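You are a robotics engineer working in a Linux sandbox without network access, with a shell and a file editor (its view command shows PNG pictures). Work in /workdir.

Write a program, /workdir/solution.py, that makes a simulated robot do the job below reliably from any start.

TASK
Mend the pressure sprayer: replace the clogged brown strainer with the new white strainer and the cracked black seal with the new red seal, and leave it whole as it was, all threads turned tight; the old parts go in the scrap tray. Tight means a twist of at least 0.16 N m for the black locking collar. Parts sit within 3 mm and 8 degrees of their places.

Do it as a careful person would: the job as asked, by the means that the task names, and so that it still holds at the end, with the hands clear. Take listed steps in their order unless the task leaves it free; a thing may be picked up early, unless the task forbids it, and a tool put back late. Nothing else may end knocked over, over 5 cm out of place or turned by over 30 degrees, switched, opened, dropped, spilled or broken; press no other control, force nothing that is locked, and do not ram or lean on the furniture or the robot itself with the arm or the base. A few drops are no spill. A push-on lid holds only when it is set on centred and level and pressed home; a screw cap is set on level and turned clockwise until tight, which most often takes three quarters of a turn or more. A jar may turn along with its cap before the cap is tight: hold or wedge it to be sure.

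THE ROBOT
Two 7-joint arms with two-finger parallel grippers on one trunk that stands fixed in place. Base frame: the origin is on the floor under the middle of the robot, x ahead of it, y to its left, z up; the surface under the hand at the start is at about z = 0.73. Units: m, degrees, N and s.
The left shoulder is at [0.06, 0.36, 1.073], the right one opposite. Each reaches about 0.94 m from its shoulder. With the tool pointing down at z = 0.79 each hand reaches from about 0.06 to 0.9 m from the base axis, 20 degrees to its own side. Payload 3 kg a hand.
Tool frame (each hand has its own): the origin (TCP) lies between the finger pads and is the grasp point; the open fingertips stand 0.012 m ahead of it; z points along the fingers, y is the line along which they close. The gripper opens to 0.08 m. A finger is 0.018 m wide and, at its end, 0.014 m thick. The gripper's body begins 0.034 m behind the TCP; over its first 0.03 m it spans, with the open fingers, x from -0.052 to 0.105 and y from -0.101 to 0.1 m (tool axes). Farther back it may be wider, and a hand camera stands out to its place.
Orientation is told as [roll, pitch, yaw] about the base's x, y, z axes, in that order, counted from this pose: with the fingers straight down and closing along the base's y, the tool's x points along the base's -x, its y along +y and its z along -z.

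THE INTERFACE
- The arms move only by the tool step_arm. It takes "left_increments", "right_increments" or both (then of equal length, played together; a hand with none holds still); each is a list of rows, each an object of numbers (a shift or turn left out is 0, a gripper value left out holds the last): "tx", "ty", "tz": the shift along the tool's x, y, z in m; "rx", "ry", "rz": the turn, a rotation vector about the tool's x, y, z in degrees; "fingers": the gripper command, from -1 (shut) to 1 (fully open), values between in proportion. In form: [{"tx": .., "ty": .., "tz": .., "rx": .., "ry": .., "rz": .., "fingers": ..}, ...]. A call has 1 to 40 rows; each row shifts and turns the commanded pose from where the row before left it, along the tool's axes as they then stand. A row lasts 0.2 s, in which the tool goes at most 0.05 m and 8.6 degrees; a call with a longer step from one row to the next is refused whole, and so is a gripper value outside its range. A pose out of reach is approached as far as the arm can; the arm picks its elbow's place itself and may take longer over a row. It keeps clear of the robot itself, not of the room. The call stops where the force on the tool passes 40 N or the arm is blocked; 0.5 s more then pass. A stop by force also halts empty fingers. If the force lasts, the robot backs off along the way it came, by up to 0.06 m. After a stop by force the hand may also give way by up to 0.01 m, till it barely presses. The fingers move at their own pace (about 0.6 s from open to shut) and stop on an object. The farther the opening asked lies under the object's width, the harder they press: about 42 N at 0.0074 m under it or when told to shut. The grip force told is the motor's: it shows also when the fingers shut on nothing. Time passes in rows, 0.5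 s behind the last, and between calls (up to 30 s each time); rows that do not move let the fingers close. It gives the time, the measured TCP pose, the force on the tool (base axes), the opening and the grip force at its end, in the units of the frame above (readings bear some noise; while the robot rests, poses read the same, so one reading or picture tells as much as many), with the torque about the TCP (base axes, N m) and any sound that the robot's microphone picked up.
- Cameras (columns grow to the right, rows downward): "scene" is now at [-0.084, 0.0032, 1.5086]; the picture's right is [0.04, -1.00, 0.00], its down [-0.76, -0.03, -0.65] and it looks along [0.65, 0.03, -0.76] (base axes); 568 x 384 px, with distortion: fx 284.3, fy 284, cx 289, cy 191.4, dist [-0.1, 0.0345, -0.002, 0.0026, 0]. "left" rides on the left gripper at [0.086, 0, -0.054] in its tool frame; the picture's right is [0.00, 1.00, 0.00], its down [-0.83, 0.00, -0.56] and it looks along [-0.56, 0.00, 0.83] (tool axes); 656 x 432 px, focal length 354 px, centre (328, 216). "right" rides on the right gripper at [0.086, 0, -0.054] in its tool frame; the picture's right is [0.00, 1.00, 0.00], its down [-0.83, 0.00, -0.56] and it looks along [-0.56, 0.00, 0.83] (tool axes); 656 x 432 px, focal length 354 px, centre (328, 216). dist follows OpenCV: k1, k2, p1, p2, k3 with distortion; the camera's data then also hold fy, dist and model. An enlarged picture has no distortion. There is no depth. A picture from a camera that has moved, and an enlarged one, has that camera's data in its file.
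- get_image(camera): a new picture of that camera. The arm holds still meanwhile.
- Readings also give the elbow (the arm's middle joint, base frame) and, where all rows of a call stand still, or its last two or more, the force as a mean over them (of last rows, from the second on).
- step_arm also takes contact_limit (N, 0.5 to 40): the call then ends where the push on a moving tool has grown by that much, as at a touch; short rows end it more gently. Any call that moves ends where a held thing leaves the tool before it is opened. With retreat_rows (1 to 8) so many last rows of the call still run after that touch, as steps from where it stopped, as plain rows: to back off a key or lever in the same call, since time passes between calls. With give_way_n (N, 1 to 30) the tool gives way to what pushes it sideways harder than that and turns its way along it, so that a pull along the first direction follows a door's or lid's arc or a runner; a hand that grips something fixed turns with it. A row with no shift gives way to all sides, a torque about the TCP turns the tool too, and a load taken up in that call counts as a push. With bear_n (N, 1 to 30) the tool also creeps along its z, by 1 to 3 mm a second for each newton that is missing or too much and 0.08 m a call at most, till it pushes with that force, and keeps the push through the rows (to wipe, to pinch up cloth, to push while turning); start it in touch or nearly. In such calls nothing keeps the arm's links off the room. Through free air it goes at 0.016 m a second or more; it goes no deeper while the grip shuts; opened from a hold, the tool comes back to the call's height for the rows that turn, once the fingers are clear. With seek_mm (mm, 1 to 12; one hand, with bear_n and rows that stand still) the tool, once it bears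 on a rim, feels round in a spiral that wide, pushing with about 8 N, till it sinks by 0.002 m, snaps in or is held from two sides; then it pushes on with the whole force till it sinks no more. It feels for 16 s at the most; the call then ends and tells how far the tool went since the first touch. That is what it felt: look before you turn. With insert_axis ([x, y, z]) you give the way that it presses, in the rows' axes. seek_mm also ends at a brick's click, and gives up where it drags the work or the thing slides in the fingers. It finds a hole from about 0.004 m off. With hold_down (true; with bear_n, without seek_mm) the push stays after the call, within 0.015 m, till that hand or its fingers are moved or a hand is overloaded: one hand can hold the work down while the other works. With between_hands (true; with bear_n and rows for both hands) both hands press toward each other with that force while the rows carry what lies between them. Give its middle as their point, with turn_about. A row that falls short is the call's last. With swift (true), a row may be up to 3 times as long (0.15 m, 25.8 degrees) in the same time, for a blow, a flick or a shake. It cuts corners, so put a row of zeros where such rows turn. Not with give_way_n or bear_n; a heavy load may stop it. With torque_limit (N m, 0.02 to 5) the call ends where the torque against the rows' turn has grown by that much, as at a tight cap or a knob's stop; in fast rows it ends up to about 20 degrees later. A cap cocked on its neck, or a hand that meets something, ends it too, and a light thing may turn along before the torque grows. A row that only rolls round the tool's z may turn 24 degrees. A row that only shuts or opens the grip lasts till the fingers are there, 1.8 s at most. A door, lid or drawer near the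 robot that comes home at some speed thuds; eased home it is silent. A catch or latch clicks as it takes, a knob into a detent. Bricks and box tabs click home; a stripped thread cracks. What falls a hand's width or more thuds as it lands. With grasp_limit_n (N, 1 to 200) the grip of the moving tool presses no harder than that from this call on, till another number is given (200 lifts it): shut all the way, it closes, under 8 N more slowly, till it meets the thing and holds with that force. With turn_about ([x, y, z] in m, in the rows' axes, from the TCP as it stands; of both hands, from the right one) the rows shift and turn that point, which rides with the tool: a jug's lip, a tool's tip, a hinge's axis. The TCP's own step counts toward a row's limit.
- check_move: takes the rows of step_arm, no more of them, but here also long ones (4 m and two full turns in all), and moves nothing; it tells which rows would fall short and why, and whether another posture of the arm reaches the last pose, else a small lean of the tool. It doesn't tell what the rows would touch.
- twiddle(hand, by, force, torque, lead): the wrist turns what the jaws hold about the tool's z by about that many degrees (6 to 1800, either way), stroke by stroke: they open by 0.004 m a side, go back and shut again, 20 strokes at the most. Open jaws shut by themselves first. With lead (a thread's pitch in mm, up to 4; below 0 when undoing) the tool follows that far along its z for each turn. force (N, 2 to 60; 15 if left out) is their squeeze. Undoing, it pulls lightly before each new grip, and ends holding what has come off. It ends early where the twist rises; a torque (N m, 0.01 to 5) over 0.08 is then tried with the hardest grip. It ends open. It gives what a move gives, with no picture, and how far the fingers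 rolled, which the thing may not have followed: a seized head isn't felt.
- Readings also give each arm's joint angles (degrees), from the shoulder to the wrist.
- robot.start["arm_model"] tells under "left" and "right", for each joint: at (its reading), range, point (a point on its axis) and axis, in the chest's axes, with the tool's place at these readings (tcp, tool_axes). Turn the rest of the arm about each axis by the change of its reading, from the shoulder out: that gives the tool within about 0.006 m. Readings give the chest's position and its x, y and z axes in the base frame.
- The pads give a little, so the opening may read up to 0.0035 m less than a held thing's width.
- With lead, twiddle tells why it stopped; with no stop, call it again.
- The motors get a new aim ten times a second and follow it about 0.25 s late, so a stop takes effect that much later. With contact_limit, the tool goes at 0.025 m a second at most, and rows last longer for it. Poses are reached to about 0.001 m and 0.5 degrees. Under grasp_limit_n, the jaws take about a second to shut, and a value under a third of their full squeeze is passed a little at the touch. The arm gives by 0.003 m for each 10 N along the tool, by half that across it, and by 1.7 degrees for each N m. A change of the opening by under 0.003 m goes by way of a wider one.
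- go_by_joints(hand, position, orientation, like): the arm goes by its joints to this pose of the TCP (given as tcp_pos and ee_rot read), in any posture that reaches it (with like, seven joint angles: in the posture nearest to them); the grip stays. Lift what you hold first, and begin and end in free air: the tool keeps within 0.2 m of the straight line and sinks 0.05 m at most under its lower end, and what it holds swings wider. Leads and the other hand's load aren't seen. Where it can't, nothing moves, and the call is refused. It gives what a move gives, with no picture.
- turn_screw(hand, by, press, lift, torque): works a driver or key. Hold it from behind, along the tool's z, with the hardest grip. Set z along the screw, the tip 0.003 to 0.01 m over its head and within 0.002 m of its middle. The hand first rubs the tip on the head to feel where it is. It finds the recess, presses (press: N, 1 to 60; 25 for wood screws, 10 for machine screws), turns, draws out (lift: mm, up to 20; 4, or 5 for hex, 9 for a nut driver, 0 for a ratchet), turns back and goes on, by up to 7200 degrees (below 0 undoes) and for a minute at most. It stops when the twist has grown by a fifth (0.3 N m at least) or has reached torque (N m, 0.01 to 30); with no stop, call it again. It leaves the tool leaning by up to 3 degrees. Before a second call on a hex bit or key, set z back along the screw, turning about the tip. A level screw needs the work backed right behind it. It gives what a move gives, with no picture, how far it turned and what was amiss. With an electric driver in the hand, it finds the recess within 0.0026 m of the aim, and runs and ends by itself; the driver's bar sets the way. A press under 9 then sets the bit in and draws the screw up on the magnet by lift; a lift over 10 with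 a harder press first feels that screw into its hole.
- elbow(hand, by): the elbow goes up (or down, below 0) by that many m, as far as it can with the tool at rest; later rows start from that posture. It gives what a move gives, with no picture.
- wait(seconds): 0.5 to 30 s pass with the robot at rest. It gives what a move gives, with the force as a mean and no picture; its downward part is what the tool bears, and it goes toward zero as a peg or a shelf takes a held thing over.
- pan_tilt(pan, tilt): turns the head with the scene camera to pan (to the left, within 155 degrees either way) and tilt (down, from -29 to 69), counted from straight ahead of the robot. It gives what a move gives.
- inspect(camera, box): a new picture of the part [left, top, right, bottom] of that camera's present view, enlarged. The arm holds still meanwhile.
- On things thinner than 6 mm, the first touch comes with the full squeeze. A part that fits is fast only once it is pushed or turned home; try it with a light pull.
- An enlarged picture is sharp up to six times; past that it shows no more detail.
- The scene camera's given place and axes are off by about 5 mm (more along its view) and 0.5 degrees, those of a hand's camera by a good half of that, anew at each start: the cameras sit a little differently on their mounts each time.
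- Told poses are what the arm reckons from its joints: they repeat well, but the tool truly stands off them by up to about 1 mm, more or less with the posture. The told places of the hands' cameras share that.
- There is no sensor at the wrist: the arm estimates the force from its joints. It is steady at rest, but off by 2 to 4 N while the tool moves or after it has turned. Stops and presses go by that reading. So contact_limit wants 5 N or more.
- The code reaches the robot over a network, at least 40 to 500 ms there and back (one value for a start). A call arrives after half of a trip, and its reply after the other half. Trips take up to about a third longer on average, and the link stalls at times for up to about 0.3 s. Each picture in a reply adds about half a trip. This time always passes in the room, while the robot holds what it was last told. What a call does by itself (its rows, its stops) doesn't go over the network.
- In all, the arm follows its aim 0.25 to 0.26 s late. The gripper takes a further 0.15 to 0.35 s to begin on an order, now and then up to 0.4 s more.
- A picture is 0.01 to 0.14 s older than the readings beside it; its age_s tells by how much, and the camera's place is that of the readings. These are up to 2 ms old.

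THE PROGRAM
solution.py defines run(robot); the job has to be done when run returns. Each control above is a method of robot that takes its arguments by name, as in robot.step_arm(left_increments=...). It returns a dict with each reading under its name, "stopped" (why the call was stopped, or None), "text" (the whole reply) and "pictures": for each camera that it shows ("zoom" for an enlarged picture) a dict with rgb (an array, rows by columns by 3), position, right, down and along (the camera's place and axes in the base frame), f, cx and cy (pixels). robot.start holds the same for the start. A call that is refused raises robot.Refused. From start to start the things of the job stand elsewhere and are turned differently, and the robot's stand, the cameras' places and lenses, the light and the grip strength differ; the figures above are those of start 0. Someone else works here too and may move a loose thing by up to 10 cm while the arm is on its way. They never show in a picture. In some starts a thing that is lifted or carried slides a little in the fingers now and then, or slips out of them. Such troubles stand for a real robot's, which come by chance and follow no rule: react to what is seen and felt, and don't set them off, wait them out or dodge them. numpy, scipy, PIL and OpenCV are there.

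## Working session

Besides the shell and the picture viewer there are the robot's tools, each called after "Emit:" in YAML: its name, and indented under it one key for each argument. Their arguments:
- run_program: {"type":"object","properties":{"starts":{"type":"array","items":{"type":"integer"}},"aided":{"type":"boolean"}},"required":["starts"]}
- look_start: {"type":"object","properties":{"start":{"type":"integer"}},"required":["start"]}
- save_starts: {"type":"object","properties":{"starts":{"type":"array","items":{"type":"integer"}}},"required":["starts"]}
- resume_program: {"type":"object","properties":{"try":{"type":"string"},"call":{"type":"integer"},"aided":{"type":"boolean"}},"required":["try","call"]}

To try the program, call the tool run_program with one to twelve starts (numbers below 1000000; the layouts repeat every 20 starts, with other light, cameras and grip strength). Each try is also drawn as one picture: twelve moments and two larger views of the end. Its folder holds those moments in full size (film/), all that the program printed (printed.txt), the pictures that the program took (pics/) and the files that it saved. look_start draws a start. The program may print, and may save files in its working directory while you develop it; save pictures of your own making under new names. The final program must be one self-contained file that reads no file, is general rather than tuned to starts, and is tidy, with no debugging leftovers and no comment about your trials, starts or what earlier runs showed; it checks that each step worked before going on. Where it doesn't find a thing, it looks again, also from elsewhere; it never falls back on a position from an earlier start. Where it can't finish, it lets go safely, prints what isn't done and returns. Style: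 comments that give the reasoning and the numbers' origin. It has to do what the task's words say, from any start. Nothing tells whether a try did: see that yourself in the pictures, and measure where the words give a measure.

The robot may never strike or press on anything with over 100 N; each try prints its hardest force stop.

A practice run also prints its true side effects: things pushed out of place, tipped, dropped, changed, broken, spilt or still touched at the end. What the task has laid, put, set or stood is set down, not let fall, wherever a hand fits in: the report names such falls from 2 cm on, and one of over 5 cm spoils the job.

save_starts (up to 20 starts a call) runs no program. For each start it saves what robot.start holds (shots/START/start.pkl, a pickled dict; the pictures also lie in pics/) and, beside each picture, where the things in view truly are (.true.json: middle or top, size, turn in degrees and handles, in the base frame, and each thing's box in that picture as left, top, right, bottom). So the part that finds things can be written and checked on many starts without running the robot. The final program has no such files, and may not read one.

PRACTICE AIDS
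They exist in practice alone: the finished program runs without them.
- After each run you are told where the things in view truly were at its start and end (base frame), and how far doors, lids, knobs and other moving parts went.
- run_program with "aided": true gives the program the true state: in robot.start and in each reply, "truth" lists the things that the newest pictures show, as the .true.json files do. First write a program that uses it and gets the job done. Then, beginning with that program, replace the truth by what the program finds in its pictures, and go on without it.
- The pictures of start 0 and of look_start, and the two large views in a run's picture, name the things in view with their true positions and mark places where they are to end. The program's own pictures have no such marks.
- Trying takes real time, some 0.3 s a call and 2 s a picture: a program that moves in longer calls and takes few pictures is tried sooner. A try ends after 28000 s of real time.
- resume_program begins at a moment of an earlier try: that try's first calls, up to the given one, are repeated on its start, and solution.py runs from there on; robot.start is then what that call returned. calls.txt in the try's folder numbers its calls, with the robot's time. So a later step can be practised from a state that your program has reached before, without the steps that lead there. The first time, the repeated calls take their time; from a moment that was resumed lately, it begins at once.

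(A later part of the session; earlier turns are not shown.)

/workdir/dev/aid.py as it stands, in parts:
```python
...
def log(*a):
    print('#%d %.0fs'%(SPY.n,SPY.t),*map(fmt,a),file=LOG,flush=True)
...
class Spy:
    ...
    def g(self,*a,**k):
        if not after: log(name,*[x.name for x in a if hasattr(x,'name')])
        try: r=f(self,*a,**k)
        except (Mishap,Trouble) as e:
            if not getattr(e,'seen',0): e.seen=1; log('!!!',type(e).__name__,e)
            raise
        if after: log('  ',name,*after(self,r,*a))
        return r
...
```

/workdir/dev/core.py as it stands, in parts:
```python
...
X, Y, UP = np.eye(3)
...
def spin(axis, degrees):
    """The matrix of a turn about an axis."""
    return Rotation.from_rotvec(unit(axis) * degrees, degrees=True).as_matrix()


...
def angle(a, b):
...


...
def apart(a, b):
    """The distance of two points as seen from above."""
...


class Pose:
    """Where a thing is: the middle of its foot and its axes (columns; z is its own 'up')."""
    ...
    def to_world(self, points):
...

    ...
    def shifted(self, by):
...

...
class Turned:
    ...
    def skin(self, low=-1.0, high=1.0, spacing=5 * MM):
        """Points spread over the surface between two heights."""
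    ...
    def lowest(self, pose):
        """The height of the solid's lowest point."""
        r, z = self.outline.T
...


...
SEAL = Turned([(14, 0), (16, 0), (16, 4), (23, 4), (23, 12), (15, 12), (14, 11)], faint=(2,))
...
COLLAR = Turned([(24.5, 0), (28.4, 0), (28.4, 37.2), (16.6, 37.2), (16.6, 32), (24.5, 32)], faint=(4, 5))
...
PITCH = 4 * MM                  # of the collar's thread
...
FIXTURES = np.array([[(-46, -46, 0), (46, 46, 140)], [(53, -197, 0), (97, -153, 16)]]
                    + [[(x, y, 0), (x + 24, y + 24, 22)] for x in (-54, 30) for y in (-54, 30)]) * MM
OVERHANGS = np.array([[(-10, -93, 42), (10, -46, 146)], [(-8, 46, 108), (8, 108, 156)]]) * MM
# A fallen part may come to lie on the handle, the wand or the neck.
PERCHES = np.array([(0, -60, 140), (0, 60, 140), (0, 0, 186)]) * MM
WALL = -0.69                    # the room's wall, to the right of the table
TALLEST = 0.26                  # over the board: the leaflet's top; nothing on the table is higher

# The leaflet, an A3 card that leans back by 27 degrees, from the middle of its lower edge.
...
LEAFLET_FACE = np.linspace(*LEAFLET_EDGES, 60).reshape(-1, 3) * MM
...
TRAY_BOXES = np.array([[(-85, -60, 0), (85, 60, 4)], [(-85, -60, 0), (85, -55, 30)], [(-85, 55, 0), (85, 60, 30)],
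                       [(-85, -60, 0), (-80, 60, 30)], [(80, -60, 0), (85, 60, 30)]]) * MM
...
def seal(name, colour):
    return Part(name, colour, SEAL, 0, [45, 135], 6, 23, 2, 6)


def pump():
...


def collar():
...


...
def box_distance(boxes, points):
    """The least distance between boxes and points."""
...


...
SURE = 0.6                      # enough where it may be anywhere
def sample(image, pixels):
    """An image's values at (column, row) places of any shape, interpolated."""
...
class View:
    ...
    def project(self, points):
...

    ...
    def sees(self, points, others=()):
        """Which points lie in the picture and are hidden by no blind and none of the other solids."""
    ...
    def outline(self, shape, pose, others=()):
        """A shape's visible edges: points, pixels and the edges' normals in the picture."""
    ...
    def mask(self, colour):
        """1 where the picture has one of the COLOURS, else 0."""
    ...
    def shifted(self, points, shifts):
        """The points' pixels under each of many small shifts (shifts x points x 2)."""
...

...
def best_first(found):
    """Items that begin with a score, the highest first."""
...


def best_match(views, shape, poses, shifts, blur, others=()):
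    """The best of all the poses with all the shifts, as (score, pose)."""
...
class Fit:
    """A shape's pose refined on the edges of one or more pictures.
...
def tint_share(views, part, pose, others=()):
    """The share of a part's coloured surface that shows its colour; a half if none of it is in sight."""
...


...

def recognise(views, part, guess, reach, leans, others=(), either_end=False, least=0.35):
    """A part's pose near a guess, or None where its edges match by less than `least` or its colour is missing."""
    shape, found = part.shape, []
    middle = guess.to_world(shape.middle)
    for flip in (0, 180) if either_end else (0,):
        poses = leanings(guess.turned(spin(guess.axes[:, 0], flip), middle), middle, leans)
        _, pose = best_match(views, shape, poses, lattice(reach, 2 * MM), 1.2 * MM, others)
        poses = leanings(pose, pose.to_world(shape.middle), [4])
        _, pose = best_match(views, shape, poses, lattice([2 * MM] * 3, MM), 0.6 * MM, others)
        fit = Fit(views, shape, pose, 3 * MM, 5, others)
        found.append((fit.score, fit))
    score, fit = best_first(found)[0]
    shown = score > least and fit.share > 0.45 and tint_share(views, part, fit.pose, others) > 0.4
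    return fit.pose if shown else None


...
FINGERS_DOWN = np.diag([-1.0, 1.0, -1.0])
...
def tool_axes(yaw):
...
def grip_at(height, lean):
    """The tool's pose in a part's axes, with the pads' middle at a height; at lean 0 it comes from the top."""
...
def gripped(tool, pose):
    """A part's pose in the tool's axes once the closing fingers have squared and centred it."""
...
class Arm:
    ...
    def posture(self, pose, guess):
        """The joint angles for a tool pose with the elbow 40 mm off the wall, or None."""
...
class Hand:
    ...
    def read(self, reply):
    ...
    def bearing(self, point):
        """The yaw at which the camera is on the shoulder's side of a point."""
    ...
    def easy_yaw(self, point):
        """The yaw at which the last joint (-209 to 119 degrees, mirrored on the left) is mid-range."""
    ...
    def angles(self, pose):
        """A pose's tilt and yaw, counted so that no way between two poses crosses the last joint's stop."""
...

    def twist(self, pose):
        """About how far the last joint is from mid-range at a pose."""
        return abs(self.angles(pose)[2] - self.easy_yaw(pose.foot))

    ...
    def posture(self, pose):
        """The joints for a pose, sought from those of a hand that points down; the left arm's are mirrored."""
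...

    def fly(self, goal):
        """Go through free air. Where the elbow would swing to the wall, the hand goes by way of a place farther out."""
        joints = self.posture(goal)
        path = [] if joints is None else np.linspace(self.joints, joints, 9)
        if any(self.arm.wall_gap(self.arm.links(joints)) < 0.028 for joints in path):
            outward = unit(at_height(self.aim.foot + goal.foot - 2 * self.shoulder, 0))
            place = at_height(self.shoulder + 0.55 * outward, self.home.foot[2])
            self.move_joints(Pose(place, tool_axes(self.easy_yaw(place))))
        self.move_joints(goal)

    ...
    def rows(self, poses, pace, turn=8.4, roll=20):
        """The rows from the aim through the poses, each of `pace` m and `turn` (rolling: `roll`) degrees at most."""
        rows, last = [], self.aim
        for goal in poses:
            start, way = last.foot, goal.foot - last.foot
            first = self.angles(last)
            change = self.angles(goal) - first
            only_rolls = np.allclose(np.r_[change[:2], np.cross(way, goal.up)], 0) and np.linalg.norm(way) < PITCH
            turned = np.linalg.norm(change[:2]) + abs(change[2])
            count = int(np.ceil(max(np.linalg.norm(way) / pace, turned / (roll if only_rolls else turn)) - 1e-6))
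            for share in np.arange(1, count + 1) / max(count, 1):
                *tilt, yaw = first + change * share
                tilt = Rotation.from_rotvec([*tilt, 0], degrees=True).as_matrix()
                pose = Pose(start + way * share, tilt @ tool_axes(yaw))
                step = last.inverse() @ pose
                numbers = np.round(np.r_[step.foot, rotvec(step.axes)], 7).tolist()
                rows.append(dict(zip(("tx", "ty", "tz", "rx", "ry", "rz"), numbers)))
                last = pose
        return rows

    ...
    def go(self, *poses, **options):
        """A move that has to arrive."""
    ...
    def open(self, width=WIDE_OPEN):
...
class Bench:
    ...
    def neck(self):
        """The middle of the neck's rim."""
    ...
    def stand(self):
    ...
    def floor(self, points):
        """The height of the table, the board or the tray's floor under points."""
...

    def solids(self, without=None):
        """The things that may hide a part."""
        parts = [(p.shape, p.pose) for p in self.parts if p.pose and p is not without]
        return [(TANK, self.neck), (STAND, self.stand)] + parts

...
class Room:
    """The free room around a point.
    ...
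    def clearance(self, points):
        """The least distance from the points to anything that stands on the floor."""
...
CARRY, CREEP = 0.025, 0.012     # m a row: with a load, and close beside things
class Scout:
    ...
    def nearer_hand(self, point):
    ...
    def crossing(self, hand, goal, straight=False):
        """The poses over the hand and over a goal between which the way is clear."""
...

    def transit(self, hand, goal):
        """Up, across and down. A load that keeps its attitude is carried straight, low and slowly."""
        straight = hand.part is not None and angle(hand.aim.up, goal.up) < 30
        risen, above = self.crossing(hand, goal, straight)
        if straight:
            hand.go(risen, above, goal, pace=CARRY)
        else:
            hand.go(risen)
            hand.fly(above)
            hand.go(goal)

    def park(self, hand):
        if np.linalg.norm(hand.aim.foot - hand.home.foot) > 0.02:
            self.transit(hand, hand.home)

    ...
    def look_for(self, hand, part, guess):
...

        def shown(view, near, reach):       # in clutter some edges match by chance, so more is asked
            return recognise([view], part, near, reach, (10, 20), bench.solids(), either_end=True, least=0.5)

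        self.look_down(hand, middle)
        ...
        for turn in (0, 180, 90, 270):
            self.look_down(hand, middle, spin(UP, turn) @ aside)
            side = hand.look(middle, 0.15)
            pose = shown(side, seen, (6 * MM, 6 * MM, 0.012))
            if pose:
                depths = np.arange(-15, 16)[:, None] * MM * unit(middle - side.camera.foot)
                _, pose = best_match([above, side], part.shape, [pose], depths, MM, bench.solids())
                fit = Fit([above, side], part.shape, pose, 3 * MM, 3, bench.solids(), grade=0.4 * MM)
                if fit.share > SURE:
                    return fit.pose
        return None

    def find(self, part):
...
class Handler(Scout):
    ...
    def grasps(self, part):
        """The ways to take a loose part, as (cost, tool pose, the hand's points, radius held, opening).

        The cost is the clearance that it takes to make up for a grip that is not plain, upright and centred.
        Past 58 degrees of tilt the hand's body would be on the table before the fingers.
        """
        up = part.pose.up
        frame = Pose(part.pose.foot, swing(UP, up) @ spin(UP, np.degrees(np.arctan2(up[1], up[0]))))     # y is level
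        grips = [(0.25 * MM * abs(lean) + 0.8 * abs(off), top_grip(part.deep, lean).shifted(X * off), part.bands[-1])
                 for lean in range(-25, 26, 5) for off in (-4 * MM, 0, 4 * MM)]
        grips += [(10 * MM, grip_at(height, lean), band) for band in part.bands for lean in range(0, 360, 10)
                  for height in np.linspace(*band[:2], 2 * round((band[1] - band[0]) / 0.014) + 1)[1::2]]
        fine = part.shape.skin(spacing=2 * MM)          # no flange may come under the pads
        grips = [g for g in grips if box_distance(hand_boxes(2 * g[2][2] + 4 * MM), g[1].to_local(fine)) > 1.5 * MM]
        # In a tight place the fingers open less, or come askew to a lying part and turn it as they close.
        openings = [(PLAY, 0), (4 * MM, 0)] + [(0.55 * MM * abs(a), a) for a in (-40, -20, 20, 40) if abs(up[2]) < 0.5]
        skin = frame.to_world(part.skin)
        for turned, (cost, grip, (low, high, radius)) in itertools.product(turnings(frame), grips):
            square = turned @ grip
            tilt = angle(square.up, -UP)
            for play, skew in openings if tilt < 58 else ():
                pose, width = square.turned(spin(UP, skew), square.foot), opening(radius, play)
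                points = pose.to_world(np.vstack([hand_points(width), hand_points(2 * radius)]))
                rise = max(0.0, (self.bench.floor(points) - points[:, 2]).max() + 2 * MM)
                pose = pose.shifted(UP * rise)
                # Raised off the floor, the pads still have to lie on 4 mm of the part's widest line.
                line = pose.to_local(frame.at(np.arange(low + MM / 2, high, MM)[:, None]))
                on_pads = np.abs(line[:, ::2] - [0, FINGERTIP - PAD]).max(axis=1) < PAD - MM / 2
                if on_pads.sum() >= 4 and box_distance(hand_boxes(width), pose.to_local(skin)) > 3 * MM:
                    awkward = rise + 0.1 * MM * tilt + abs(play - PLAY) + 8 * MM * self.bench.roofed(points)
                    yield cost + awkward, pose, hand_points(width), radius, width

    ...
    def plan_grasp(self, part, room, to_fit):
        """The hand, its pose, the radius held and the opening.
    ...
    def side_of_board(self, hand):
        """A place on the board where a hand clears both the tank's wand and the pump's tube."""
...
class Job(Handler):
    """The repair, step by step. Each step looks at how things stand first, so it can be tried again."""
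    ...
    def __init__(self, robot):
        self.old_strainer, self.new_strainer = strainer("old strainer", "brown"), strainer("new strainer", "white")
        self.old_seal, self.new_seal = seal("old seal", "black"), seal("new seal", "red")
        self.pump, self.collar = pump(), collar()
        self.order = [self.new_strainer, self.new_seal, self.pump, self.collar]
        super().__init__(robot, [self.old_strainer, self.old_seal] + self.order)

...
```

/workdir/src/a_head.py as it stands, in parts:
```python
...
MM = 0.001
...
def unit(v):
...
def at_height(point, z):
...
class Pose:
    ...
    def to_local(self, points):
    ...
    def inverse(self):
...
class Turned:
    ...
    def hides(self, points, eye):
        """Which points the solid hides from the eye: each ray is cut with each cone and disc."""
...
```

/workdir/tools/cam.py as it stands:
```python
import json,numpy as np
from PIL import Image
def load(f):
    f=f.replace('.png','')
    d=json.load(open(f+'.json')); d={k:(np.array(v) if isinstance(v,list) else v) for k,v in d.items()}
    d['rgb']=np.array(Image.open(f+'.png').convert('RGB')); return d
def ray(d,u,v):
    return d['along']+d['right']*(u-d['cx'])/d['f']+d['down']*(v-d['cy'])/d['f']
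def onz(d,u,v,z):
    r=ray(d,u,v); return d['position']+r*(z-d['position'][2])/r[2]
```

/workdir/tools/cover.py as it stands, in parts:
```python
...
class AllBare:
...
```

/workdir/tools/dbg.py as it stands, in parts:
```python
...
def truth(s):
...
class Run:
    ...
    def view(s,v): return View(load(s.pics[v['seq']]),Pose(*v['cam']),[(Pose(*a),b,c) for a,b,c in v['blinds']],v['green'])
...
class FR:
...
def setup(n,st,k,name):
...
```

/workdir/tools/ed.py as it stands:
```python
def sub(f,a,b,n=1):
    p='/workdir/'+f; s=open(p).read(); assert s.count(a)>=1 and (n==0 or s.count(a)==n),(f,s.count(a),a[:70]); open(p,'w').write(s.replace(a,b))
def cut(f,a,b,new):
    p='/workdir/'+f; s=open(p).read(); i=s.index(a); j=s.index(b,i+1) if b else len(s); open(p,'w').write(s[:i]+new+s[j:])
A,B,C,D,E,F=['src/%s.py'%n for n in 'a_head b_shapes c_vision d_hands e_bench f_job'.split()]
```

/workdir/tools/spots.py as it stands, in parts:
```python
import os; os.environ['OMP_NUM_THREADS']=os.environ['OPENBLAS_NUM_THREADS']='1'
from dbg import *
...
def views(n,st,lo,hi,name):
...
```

```bash
cd /workdir; cat > /tmp/halo.py <<'EOF'
import os; os.environ['OMP_NUM_THREADS']=os.environ['OPENBLAS_NUM_THREADS']='1'
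from dbg import *
import re
from multiprocessing import Pool
cv2.setNumThreads(1)
P={'old seal':seal('old seal','black'),'collar':collar()}
def halo(view,part,pose,others):
    points,pixels,normals=view.outline(part.shape,pose,others)
    if not len(points): return 1
    sideways=normals@view.camera.axes.T[:2]
    beside=np.vstack([points+3*MM*sideways,points-3*MM*sideways])
    eye=pose.to_local(view.camera.foot)
    beyond=beside+unit(beside-view.camera.foot)*.1
    beside=beside[~part.shape.hides(pose.to_local(beyond),eye)&view.sees(beside,others)]
    return np.r_[sample(view.mask(part.colour),view.project(beside)),0,1].mean() if len(beside) else .5
def one(f):
    n,st=map(int,re.search(r'(\d+)_start(\d+)',f).groups()); R=Run(n,st); out=[]
    for l in open(f):
        m=re.search(r'rec r(\d+) shown (old seal|collar) (OK|NO) ([\d.]+) sc (.*?) tint ([\d.]+) \[(.*?)\] tilt ([\d.]+)(?: err \[(.*?)\])?',l)
        if not m: continue
        sc=max(map(float,m[5].split()))
        if sc<.33 or float(m[4])<.45 or float(m[6])<.4: continue
        e=np.array(m[9].split(),float) if m[9] else np.ones(3)*999
        lab='true' if np.hypot(*e[:2])<6 and abs(e[2])<10 else 'near' if np.hypot(*e[:2])<35 else 'false'
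        r=R[int(m[1])]; out.append((m[2],lab,float(m[4]),sc,float(m[6]),halo(r.views[0],P[m[2]],r.pose,r.others),np.array(m[7].split(),float),n,st,int(m[1])))
    return out
with Pool(2) as p: A=sum(p.map(one,glob.glob('/workdir/runs/02[02345]_*/log.txt')),[])
pickle.dump(A,open('/tmp/halo.pkl','wb'))
for nm in P:
  for lab in ('true','near','false'):
    a=np.array([x[2:6] for x in A if x[:2]==(nm,lab)]); print(nm,lab,len(a),'contrast hist',np.histogram(a[:,2]-a[:,3],np.r_[-1,.3,.4,.5,.6,.7,.8,1])[0],'with sc>.5',np.histogram((a[:,2]-a[:,3])[a[:,1]>.5],np.r_[-1,.3,.4,.5,.6,.7,.8,1])[0])
import collections
print(collections.Counter((x[0],)+tuple((x[6]/40).round().astype(int)*40) for x in A if x[1]=='false' and (x[3]>.5 or x[4]-x[5]>.5)).most_common(10).__repr__().replace('np.int64',''))
EOF
./py /tmp/halo.py; sed -n '/def hides/,/^$/p' src/a_head.py
```

```text
old seal true 83 contrast hist [ 5  7 10 20 26  9  6] with sc>.5 [5 3 2 1 5 2 5]
old seal near 22 contrast hist [2 2 1 9 8 0 0] with sc>.5 [0 0 0 0 0 0 0]
old seal false 225 contrast hist [123  26  31  14  23   7   1] with sc>.5 [29 10 13  8 16  5  1]
collar true 96 contrast hist [ 2 11 28 23 15 12  5] with sc>.5 [ 2 11 28 23 15 12  5]
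collar near 20 contrast hist [ 0  1  2  0 10  5  2] with sc>.5 [0 0 0 0 0 0 0]
collar false 118 contrast hist [40 17 23 23  9  4  2] with sc>.5 [0 0 0 0 0 0 0]
[(('old seal', (120), (-400), (-200)), 23), (('old seal', (-120), (-160), (-160)), 21), (('old seal', (240), (-280), (-160)), 8), (('collar', (-80), (360), (-160)), 7), (('old seal', (-80), (-280), (-160)), 7), (('old seal', (-120), (-200), (-160)), 7), (('collar', (-40), (360), (-160)), 6), (('collar', (-40), (320), (-160)), 5), (('old seal', (120), (-400), (-160)), 5), (('collar', (360), (560), (-160)), 3)]
    def hides(self, points, eye):
        """Which points the solid hides from the eye: each ray is cut with each cone and disc."""
        ray = unit(eye - points)
        a = (ray[:, :2] ** 2).sum(1)[:, None]
        b = (ray[:, :2] * points[:, :2]).sum(1)[:, None]
        c = (points[:, :2] ** 2).sum(1)[:, None]
        z, rise = points[:, 2:], ray[:, 2:]
        (r0, z0), (dr, dz) = self.outline.T, self.steps.T
        flat = np.abs(dz) < 1e-9
        own = 0.7 * MM                      # a cut nearer than this is the point's own surface
        with np.errstate(all="ignore"):
            t = (z0 - z) / rise
            share = (np.sqrt(a * t * t + 2 * b * t + c) - r0) / dr
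            hit = flat & (t > own) & (share >= 0) & (share <= 1)
            start, slope = r0 + dr / dz * (z - z0), dr / dz * rise
            qa, qb, qc = a - slope ** 2, b - start * slope, c - start ** 2
            for sign in (-1, 1):
                t = (-qb + sign * np.sqrt(qb * qb - qa * qc)) / qa
                share = (z + t * rise - z0) / dz
                hit |= ~flat & (t > own) & (share >= 0) & (share <= 1)
        return hit.any(axis=1)
```

```bash
cd /workdir && cat > /tmp/two.py <<'EOF'
import os; os.environ['OMP_NUM_THREADS']=os.environ['OPENBLAS_NUM_THREADS']='1'
from dbg import *
from multiprocessing import Pool
import collections
cv2.setNumThreads(1)
P={'old seal':seal('old seal','black'),'collar':collar()}
A=[x for x in pickle.load(open('/tmp/halo.pkl','rb')) if x[3]>.5 or x[3]>.35 and x[4]>.8]
G=collections.defaultdict(list)
for x in A: G[x[0],x[7],x[8]].append(x)
def one(key):
    name,n,st=key; R=Run(n,st); part=P[name]; out=[]; X_=G[key]; cnt=collections.Counter()
    for a,b in itertools.combinations(X_,2):
        ra,rb=R.R[a[9]],R.R[b[9]]; ma,mb=(Pose(*r['pose']).to_world(part.shape.middle) for r in (ra,rb))
        if apart(ma,mb)>.012 or abs(ma[2]-mb[2])>.02 or angle(ra['views'][0]['cam'][0]-ma,rb['views'][0]['cam'][0]-ma)<15 or (a[1]=='false')!=(b[1]=='false'): continue
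        if a[1]!='false' and abs(ra['n']-rb['n'])>20 and name=='collar': continue
        c=tuple((ma/.05).round()); cnt[c]+=1
        if cnt[c]>4: continue
        a_,b_=R[a[9]],R[b[9]]; above,side=a_.views[0],b_.views[0]
        depths = np.arange(-15, 16)[:, None] * MM * unit(ma - side.camera.foot)
        _, pose = best_match([above, side], part.shape, [b_.pose], depths, MM, b_.others)
        fit = Fit([above, side], part.shape, pose, 3 * MM, 3, b_.others, grade=0.4 * MM)
        out.append((name,b[1],fit.share,fit.score,min(tint_share([v],part,fit.pose,b_.others) for v in (above,side)),(part.shape.lowest(fit.pose)-.738)/MM,st,*b[6][:2]))
    return out
with Pool(2) as p: O=sum(p.map(one,list(G)),[])
for nm in P:
  for lab in ('true','near','false'):
    a=np.array([x[2:] for x in O if x[:2]==(nm,lab)])
    if len(a): a=a[np.argsort(a[:,0])]; print(nm,lab,len(a)); print(a[:6] if lab=='true' else a[-6:])
EOF
./py /tmp/two.py
```

```text
old seal true 19
[[  0.72   0.48   0.89  -7.31  76.   -44.6  -85.6 ]
 [  0.75   0.46   0.95   1.61  95.   -37.8  -84.1 ]
 [  0.76   0.45   0.95   1.54  95.   -37.3  -84.3 ]
 [  0.77   0.45   0.89   3.34  53.   -38.8  -80.7 ]
 [  0.79   0.43   0.81   1.56  53.   -44.4  -78.5 ]
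 [  0.84   0.5    0.91   1.08  95.   -34.4  -85.3 ]]
old seal near 3
[[  0.63   0.43   0.85  -2.26  91.   -28.   -87.  ]
 [  0.63   0.43   0.85  -2.26  91.   -28.   -87.  ]
 [  0.86   0.49   0.84   1.6   53.   -35.1  -83.7 ]]
old seal false 61
[[   0.63    0.49    0.6    -7.68   30.   -120.7  -228.5 ]
 [   0.65    0.57    0.55  -10.97   53.    -88.9  -297.1 ]
 [   0.68    0.61    0.63  -16.2    53.    -88.9  -297.1 ]
 [   0.69    0.5     0.83   -9.27   30.   -135.2  -179.8 ]
 [   0.8     0.66    0.64  -15.53   53.   -138.7  -166.9 ]
 [   0.86    0.65    0.47  -11.17   53.   -141.4  -159.8 ]]
collar true 57
[[   0.79    0.63    0.59   -2.18   79.    -60.5   231.3 ]
 [   0.86    0.61    0.75   -4.57   91.    -14.7   233.3 ]
 [   0.89    0.61    0.69   -3.92   71.    -39.1   160.  ]
 [   0.9     0.74    0.78   -2.68   68.    -54.2   239.2 ]
 [   0.93    0.75    0.81   -1.56   68.    -53.1   236.8 ]
 [   0.93    0.7     0.94    0.25   94.   -144.9    31.9 ]]
```

```bash
cd /workdir/tools && python3 - <<'EOF'
from ed import *
# black seal
sub(C,'''def recognise(views, part, guess, reach, leans, others=(), either_end=False, least=0.35):
    """A part's pose near a guess, or None where its edges match by less than `least` or its colour is missing."""
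''','''def recognise(views, part, guess, reach, leans, others=(), either_end=False, wary=False):
    """A part's pose near a guess, or None where too little of its edges or of its colour shows.

    In clutter some edges match by chance, so a `wary` look wants either of the two beyond doubt.
    """
''')
sub(C,'''    shown = score > least and fit.share > 0.45 and tint_share(views, part, fit.pose, others) > 0.4
''','''    tint = tint_share(views, part, fit.pose, others)
    shown = score > 0.35 and fit.share > 0.45 and tint > 0.4 and (not wary or score > 0.5 or tint > 0.8)
''')
sub(F,'''        def shown(view, near, reach):       # in clutter some edges match by chance, so more is asked
            return recognise([view], part, near, reach, (10, 20), bench.solids(), either_end=True, least=0.5)
''','''        def shown(view, near, reach):
            return recognise([view], part, near, reach, (10, 20), bench.solids(), either_end=True, wary=True)
''')
sub(F,'''                if fit.share > SURE:
                    return fit.pose
        return None
''','''                skin = fit.pose.to_world(part.skin)
                sunk = max(bench.floor(skin).min() - skin[:, 2].min(), 0)
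                if fit.share > SURE and sunk < 8 * MM:      # the tray's bright corners mirror rings under the floor
                    return fit.pose.shifted(UP * sunk)
        return None
''')
sub(B,'SEAL, 0, [45, 135], 6','SEAL, 0, [45, 90, 135], 6')
# grasps
sub(F,'''        grips += [(10 * MM, grip_at(height, lean), band) for band in part.bands for lean in range(0, 360, 10)
''','''        leans = range(0, 360, 5 if part.shape is SEAL else 10)      # so low a thing leaves the hand few ways
        grips += [(10 * MM, grip_at(height, lean), band) for band in part.bands for lean in leans
''')
sub(F,"still have to lie on 4 mm of","still have to lie on 3 mm of")
sub(F,"on_pads.sum() >= 4","on_pads.sum() >= 3")
EOF
cd ..; cat > tools/ring.py <<'EOF'
from cover import *
def one(a):
    flip,x,y=a
    J=Job(FR(3)); B=J.bench; B.board=Pose([.505,.14,.738]); B.tray=Pose(B.board.foot+[-.072,-.205,0],spin(UP,90)); J.right.arm.wall=.14+WALL; J.setbacks=1
    B.leaflet_face=lambda v:Pose(B.board.foot+[.215,-.08,-.008]).to_world(LEAFLET_FACE)
    J.collar.pose=Pose(B.board.foot+[-.05,.235,0]); J.pump.pose=B.stand; p=J.old_seal; ax=p.attitudes[flip]
    m=B.board.foot+np.array([x,y,0])*MM; pose=Pose(-ax@p.shape.middle,ax); pose=pose.shifted(m-UP*p.shape.lowest(pose)); P=pose.to_world(p.skin)
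    if box_distance(FIXTURES,B.board.to_local(P))<=0 or box_distance(TRAY_BOXES,B.tray.to_local(P))<=0: return '.'
    p.pose=pose
    try: h,g,*r=J.plan_grasp(p,Room(B,[AllBare()],m,p),False); return str(int(angle(g.up,-UP)+1)//10)
    except Mishap: return 'X'
xs,ys=range(-90,91,10),range(-110,-40,10)
with Pool(2) as pool: R=[pool.map(one,[(f,x,y) for y in ys for x in xs]) for f in (0,1)]
for i,y in enumerate(ys): print('%4d'%y,*[''.join(r[i*len(xs):(i+1)*len(xs)]) for r in R],sep='   ')
EOF
time ./py tools/ring.py
```

```text
-110   ..........XX2221221   ..........XXX221233
-100   .........XXXX221000   .........XXXXX21003
 -90   XXXXXXXXXXXXXX22110   XXXXXXXXXXXXXX22110
 -80   1XXXXXXXXXXXXX22221   3XXXXXXXXXXXXX23321
 -70   0XX.....XXX.....221   0XX.....XXX.....321
 -60   11...............22   12...............32
 -50   22...............22   22...............32
real	2m16.844s
user	4m21.760s
sys	0m2.655s
```

```bash
cd /workdir && cat > tools/drops.py <<'EOF'
import re,glob,sys,numpy as np,collections
D=collections.defaultdict(list)
for f in sorted(sum((glob.glob('/workdir/runs/%s_*/log.txt'%a) for a in sys.argv[1:]),[])):
    L=open(f).read().split('\n')
    for i,l in enumerate(L):
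        m=re.search(r'DROP (.*?) \[(.*?)\]',l)
        if not m: continue
        at=np.array(m[2].split(),float); end='?'
        for k in L[i+1:i+90]:
            if 'DROP' in k: break
            r=re.search(r'(shown|see_on_tank) %s .*?tint [\d.]+ \[(.*?)\] tilt ([\d.]+) err \[(.*?)\] ttilt (\d+)'%m[1],k)
            if r and ('seal' in m[1] or float(r[3])<12): p=np.array(r[2].split(),float)-np.array(r[4].split(),float); end='%.0f,%.0f%s'%(p[0],p[1],' t'+r[5] if int(r[5])>5 else ''); break
        if np.hypot(*at[:2])>3: D[m[1]].append((np.hypot(*at[:2]),'%.0f,%.0f,%.0f>%s'%(*at,end)))
for k in sorted(D): print(k,len(D[k]),'; '.join(x[1] for x in sorted(D[k])))
EOF
python3 tools/drops.py 019 020 022 024 025
```

```text
collar 26 -2,22,284>-194,225 t180; -2,23,262>-147,33 t180; -6,24,263>-1710,-649 t90; -10,66,279>-58,82 t90; -15,70,262>-76,113 t180; -15,70,279>-55,109 t180; -14,71,263>-19,66 t11; -15,72,262>-48,148 t90; -4,94,262>0,77 t54; -21,94,262>58,127; -30,141,262>-28,140; -23,155,268>-24,156; -35,164,262>-35,162; -36,165,270>-35,161; -29,200,238>-26,198; -30,200,262>-31,202; -9,235,214>-6,232; -51,234,262>-50,236; -53,234,141>-54,231; -53,234,239>-52,234; -49,235,216>-51,235; -52,235,262>?; -50,235,193>-52,233; -50,236,238>-53,234; -51,236,217>-51,235; -35,255,285>-58,278 t90
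new seal 13 13,-45,231>40,-83 t180; 19,-70,230>182,14; 97,6,230>97,6; 110,-61,234>110,-61; 114,-87,165>115,-86; 131,-67,116>131,-66; 73,-194,246>74,-199 t48; 46,-250,231>46,-250; 124,-248,138>125,-247; 40,-304,139>40,-304; 72,-300,161>72,-299; 92,-298,160>92,-297; 108,-319,189>111,-227
new strainer 12 2,-46,199>18,-200 t87; 40,-55,198>181,-55 t87; 71,-1,200>157,17 t93; 92,-22,123>94,-26; 92,-22,160>93,-23; 114,-65,196>115,-68; 114,-106,197>116,-113; 94,-131,109>97,-136; 128,-103,131>133,-106; 109,-150,196>64,-74 t87; 93,-188,197>128,-284 t91; 127,-323,214>154,-362 t87
old seal 13 -5,-14,229>-5,-14; -12,-36,229>-40,-88 t90; -16,-68,229>-46,-87; -22,-67,228>-40,-80; -23,-68,229>-39,-82; -28,-86,228>-26,-82; -50,-150,229>-51,-151; -57,-172,229>-57,-172; -63,-182,228>-58,-181; -66,-193,229>-66,-192; -71,-205,109>-67,-204; -72,-205,228>-73,-204; -73,-214,157>-73,-214
old strainer 9 -12,-18,201>?; -19,-41,200>-91,-232 t87; -20,-61,200>-78,-77 t87; -42,-76,198>-39,-78; -69,-116,198>?; -63,-146,197>-61,-148; -46,-156,198>-30,-142 t77; -92,-155,151>-90,-156; -92,-164,196>-95,-163
pump 25 9,21,218>220,181 t83; 18,44,217>104,65 t83; 58,14,271>125,43 t89; 29,65,217>-328,114 t83; 30,66,218>21,223 t83; 37,88,217>43,89; 38,87,216>37,86; 37,88,217>27,96; 45,109,117>88,53 t83; 49,108,216>53,117; 47,109,216>53,113; 47,109,216>153,-15 t89; 65,154,215>-8,129 t83; 35,166,181>-26,136 t83; 76,174,215>83,177; 73,175,190>79,166; 75,174,141>76,182; 75,175,191>203,228 t83; 75,175,165>68,169; 74,175,166>80,182; 76,175,118>66,175; 73,176,213>77,186; 74,176,190>80,184; 78,175,214>67,176; 72,185,341>-41,239 t83
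```

```bash
cd /workdir && sed -i 's/^xs,ys=.*/xs,ys=eval(sys.argv[1])/; s/for f in (0,1)\]/for f in eval(sys.argv[2])]/; s/m=B.board.foot+np.array(\[x,y,0\])\*MM;/m=B.board.foot+np.array([x,y,0])*MM; m[2]=B.floor(m);/; s/box_distance(TRAY_BOXES,/box_distance(TRAY_BOXES[1:],/' tools/ring.py; time ./py tools/ring.py "range(-135,136,15),range(-285,31,15)" "(0,)"
```

```text
Traceback (most recent call last):
  File "/workdir/tools/ring.py", line 1, in <module>
    from cover import *
  File "/workdir/tools/cover.py", line 9, in <module>
    SB=int(sys.argv[1]) if len(sys.argv)>1 else 0
       ~~~^^^^^^^^^^^^^
ValueError: invalid literal for int() with base 10: 'range(-135,136,15),range(-285,31,15)'

real	0m0.627s
user	0m0.554s
sys	0m0.051s
```

```bash
cd /workdir && sed -i "s/if len(sys.argv)>1 else 0/if len(sys.argv)>1 and __name__=='__main__' else 0/" tools/cover.py; time ./py tools/ring.py "range(-135,136,15),range(-285,31,15)" "(0,)"
```

```text
-285   ..........000000000
-270   ..........000000000
-255   ...XXXX...000000000
-240   ...X11X...000000000
-225   ...0000...000000000
-210   ...0000...00.....00
-195   ...0001...1.......0
-180   ...2002...1.......0
-165   ...X3XX...1.......0
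-150   ...XXXX...20.....00
-135   ..........X2.....00
-120   ..........X22011000
-105   ..........X22101100
 -90   00XXXXXXXXXX2210110
 -75   0021XX..XXX..221100
 -60   00012.........22100
 -45   0012...........2111
 -30   0012...........2100
 -15   00122.........22111
   0   00122.........22111
  15   00122.........22111
  30   0012...........2111
real	4m25.714s
user	8m38.894s
sys	0m4.690s
```

```bash
cd /workdir/tools && python3 - <<'EOF'
from ed import *
cut(D,'''        for goal in poses:
            start, way = last.foot''','''                step = last.inverse() @ pose''','''        for goal in poses:
            start, way, change = last, goal.foot - last.foot, self.angles(goal) - self.angles(last)
            only_rolls = np.allclose(np.r_[change[:2], np.cross(way, goal.up)], 0) and np.linalg.norm(way) < PITCH
            turned = np.linalg.norm(change[:2]) + abs(change[2])
            count = int(np.ceil(max(np.linalg.norm(way) / pace, turned / (roll if only_rolls else turn)) - 1e-6))
            for share in np.arange(1, count + 1) / max(count, 1):
                pose = self.between(start, goal, share)
''')
sub(D,'''    def twist(self, pose):
''','''    def between(self, start, goal, share):
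        """The pose at a share of the straight way from one pose to another."""
        *tilt, yaw = (1 - share) * self.angles(start) + share * self.angles(goal)
        tilt = Rotation.from_rotvec([*tilt, 0], degrees=True).as_matrix()
        return Pose((1 - share) * start.foot + share * goal.foot, tilt @ tool_axes(yaw))

    def twist(self, pose):
''')
sub(D,'''    def fly(self, goal):
''','''    def goes_easily(self, poses):
        """Whether the arm can go straight through poses with its elbow up; on such a way it cannot mind the wall."""
        postures = (self.posture(self.between(start, goal, share))
                    for start, goal in zip(poses, poses[1:]) for share in np.linspace(0, 1, 5))
        return all(joints is not None and abs(joints[2]) < 10 for joints in postures)

    def fly(self, goal):
''')
sub(B,'''WALL = -0.69 ''','''# A ring that falls on them ends where no hand fits, so rings are carried round the tank's back, by these places.
DETOUR = np.array([(105, 0, 0), (55, 125, 0)]) * MM
WALL = -0.69 ''')
sub(B,'''# A fallen part may come to lie on the handle, the wand or the neck.
PERCHES = np.array([(0, -60, 140), (0, 60, 140), (0, 0, 186)]) * MM
# A ring that falls on them ends where no hand fits, so rings are carried round the tank's back, by these places.
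DETOUR = np.array([(105, 0, 0), (55, 125, 0)]) * MM
''','''# A ring that fell on those would end where no hand fits, so rings are carried round the tank's back, by these places.
DETOUR = np.array([(105, 0, 0), (55, 125, 0)]) * MM
# A fallen part may come to lie on the handle, the wand or the neck.
PERCHES = np.array([(0, -60, 140), (0, 60, 140), (0, 0, 186)]) * MM
''')
sub(E,'''    def solids(self, without=None):
''','''    def detour(self, start, end):
        """The places by which a way to or from the neck keeps off the handle and the wand."""
        if apart(start, self.neck.foot) > apart(end, self.neck.foot):
            return self.detour(end, start)[::-1]
        x, y, _ = self.board.to_local(end)
        if apart(start, self.neck.foot) > 0.03 or abs(y) < 0.05:
            return []
        return list(self.board.to_world(DETOUR[:2 if x < DETOUR[1, 0] else 1] * [1, np.sign(y), 1]))

    def solids(self, without=None):
''')
cut(F,'''    def transit(self, hand, goal):''','''    def park(self, hand):''','''    def low_way(self, hand, goal):
        """The poses by which a load can be carried straight and low to over a goal, or None."""
        risen, above = self.crossing(hand, goal, straight=True)
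        is_ring = hand.part.shape in (SEAL, COLLAR)
        for places in (self.bench.detour(risen.foot, above.foot) if is_ring else [], []):
            way = [hand.between(risen, above, share) for share in np.linspace(0, 1, len(places) + 2)]
            for pose, place in zip(way[1:], places):
                pose.foot[:2] = place[:2]
            if hand.goes_easily(way):
                return way
        return None

    def transit(self, hand, goal):
        """Up, across and down. A load that keeps its attitude is carried low and slowly."""
        way = hand.part and angle(hand.aim.up, goal.up) < 30 and self.low_way(hand, goal)
        if way:
            hand.go(*way, goal, pace=CARRY)
        else:
            risen, above = self.crossing(hand, goal)
            hand.go(risen)
            hand.fly(above)
            hand.go(goal)

''')
EOF
cd ..; awk 'length>120' src/*.py; sed -n '/^class Pose/,/def at(/p' src/a_head.py; ./py - <<'EOF'
from dbg import *
for s in range(20):
    T=truth(s); J=Job(FR(s)); B=J.bench; N=np.array(T['black locking collar']['centre']); B.board=Pose([*N[:2],.738]); J.left.arm.wall=J.right.arm.wall=N[1]+WALL; out=[]
    sp=np.array(T['new red seal']['centre']) if 'new red seal' in T else B.board.foot+[.1,0,0]
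    st=np.array(T['new white strainer']['centre']) if 'new white strainer' in T else B.board.foot+[.1,0,0]
    side=J.side_of_board(J.left); side[0]=max(side[0],.395)
    for h,p,far,g in ((J.left,J.collar,side,.036),(J.left,J.pump,B.stand.foot,.114),(J.left,J.old_seal,B.board.foot+[-.072,-.205,0],.018),(J.left,J.old_strainer,B.board.foot+[-.072,-.16,0],.089),(J.nearer_hand(st),J.new_strainer,st,.084),(J.nearer_hand(sp),J.new_seal,sp,.014)):
        h.part,h.grip=p,Pose(UP*g,FINGERS_DOWN); h.aim=Pose(B.neck.foot+UP*(.035+g),tool_axes(h.bearing(N)))
        w=J.low_way(h,Pose(at_height(far,.8),tool_axes(h.easy_yaw(far)))); out.append(h.name[0]+str(w and len(w)))
    print(s,*out,end=' | ')
R,J,p,m=setup(25,87,234,'pump'); B=J.bench; room=Room(B,m.views,p.pose.to_world(p.shape.middle),p)
G=[(room.clearance(pose.to_world(pts)),pose,w) for c,pose,pts,r,w in J.grasps(p)]
print(); print(room.clearance(p.pose.to_world(p.skin))/MM,[(round(c/MM),round(w/MM),round(room.clearance((pose@gripped(pose,p.pose)).to_world(p.skin))/MM)) for c,pose,w in best_first(G)[:14]])
EOF
```

```text
class Pose:
    """Where a thing is: the middle of its foot and its axes (columns; z is its own 'up')."""

    def __init__(self, foot, axes=None):
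        self.foot = np.array(foot, float)
        self.axes = np.eye(3) if axes is None else axes

    @property
    def up(self):
        return self.axes[:, 2]

    def at(self, height):
0 l4 l2 l4 l2 r2 r3 | 1 l4 l2 l4 l2 l2 r3 | 2 l4 l2 l4 l2 r2 r3 | 3 l4 l2 l4 l2 r2 r3 | 4 l4 l2 l4 l2 l2 r4 | 5 l4 l2 l4 l2 r2 r3 | 6 l4 l2 l4 l2 r2 r2 | 7 l4 l2 l4 l2 r2 r4 | 8 l4 l2 l4 l2 l2 r3 | 9 l4 l2 l4 l2 l2 r4 | 10 l4 l2 l4 l2 r2 r3 | 11 l4 l2 l4 l2 l2 l2 | 12 l4 l2 l4 l2 r2 l3 | 13 l4 l2 l4 l2 l2 l3 | 14 l4 l2 l4 l2 r2 r4 | 15 l4 l2 l4 l2 r2 l3 | 16 l4 l2 l4 l2 r2 r3 | 17 l4 l2 l4 l2 r2 r3 | 18 l4 l2 l4 l2 l2 r3 | 19 l4 l2 l4 l2 l2 r3 | 
3.0701617058166395 [(12, 75, -27), (10, 53, -14), (8, 53, -14), (7, 75, -15), (6, 53, -14), (5, 53, -8), (5, 53, -14), (3, 53, -14), (2, 53, -14), (2, 75, -20), (1, 75, -27), (1, 53, -14), (0, 53, -10), (0, 53, -10)]
```

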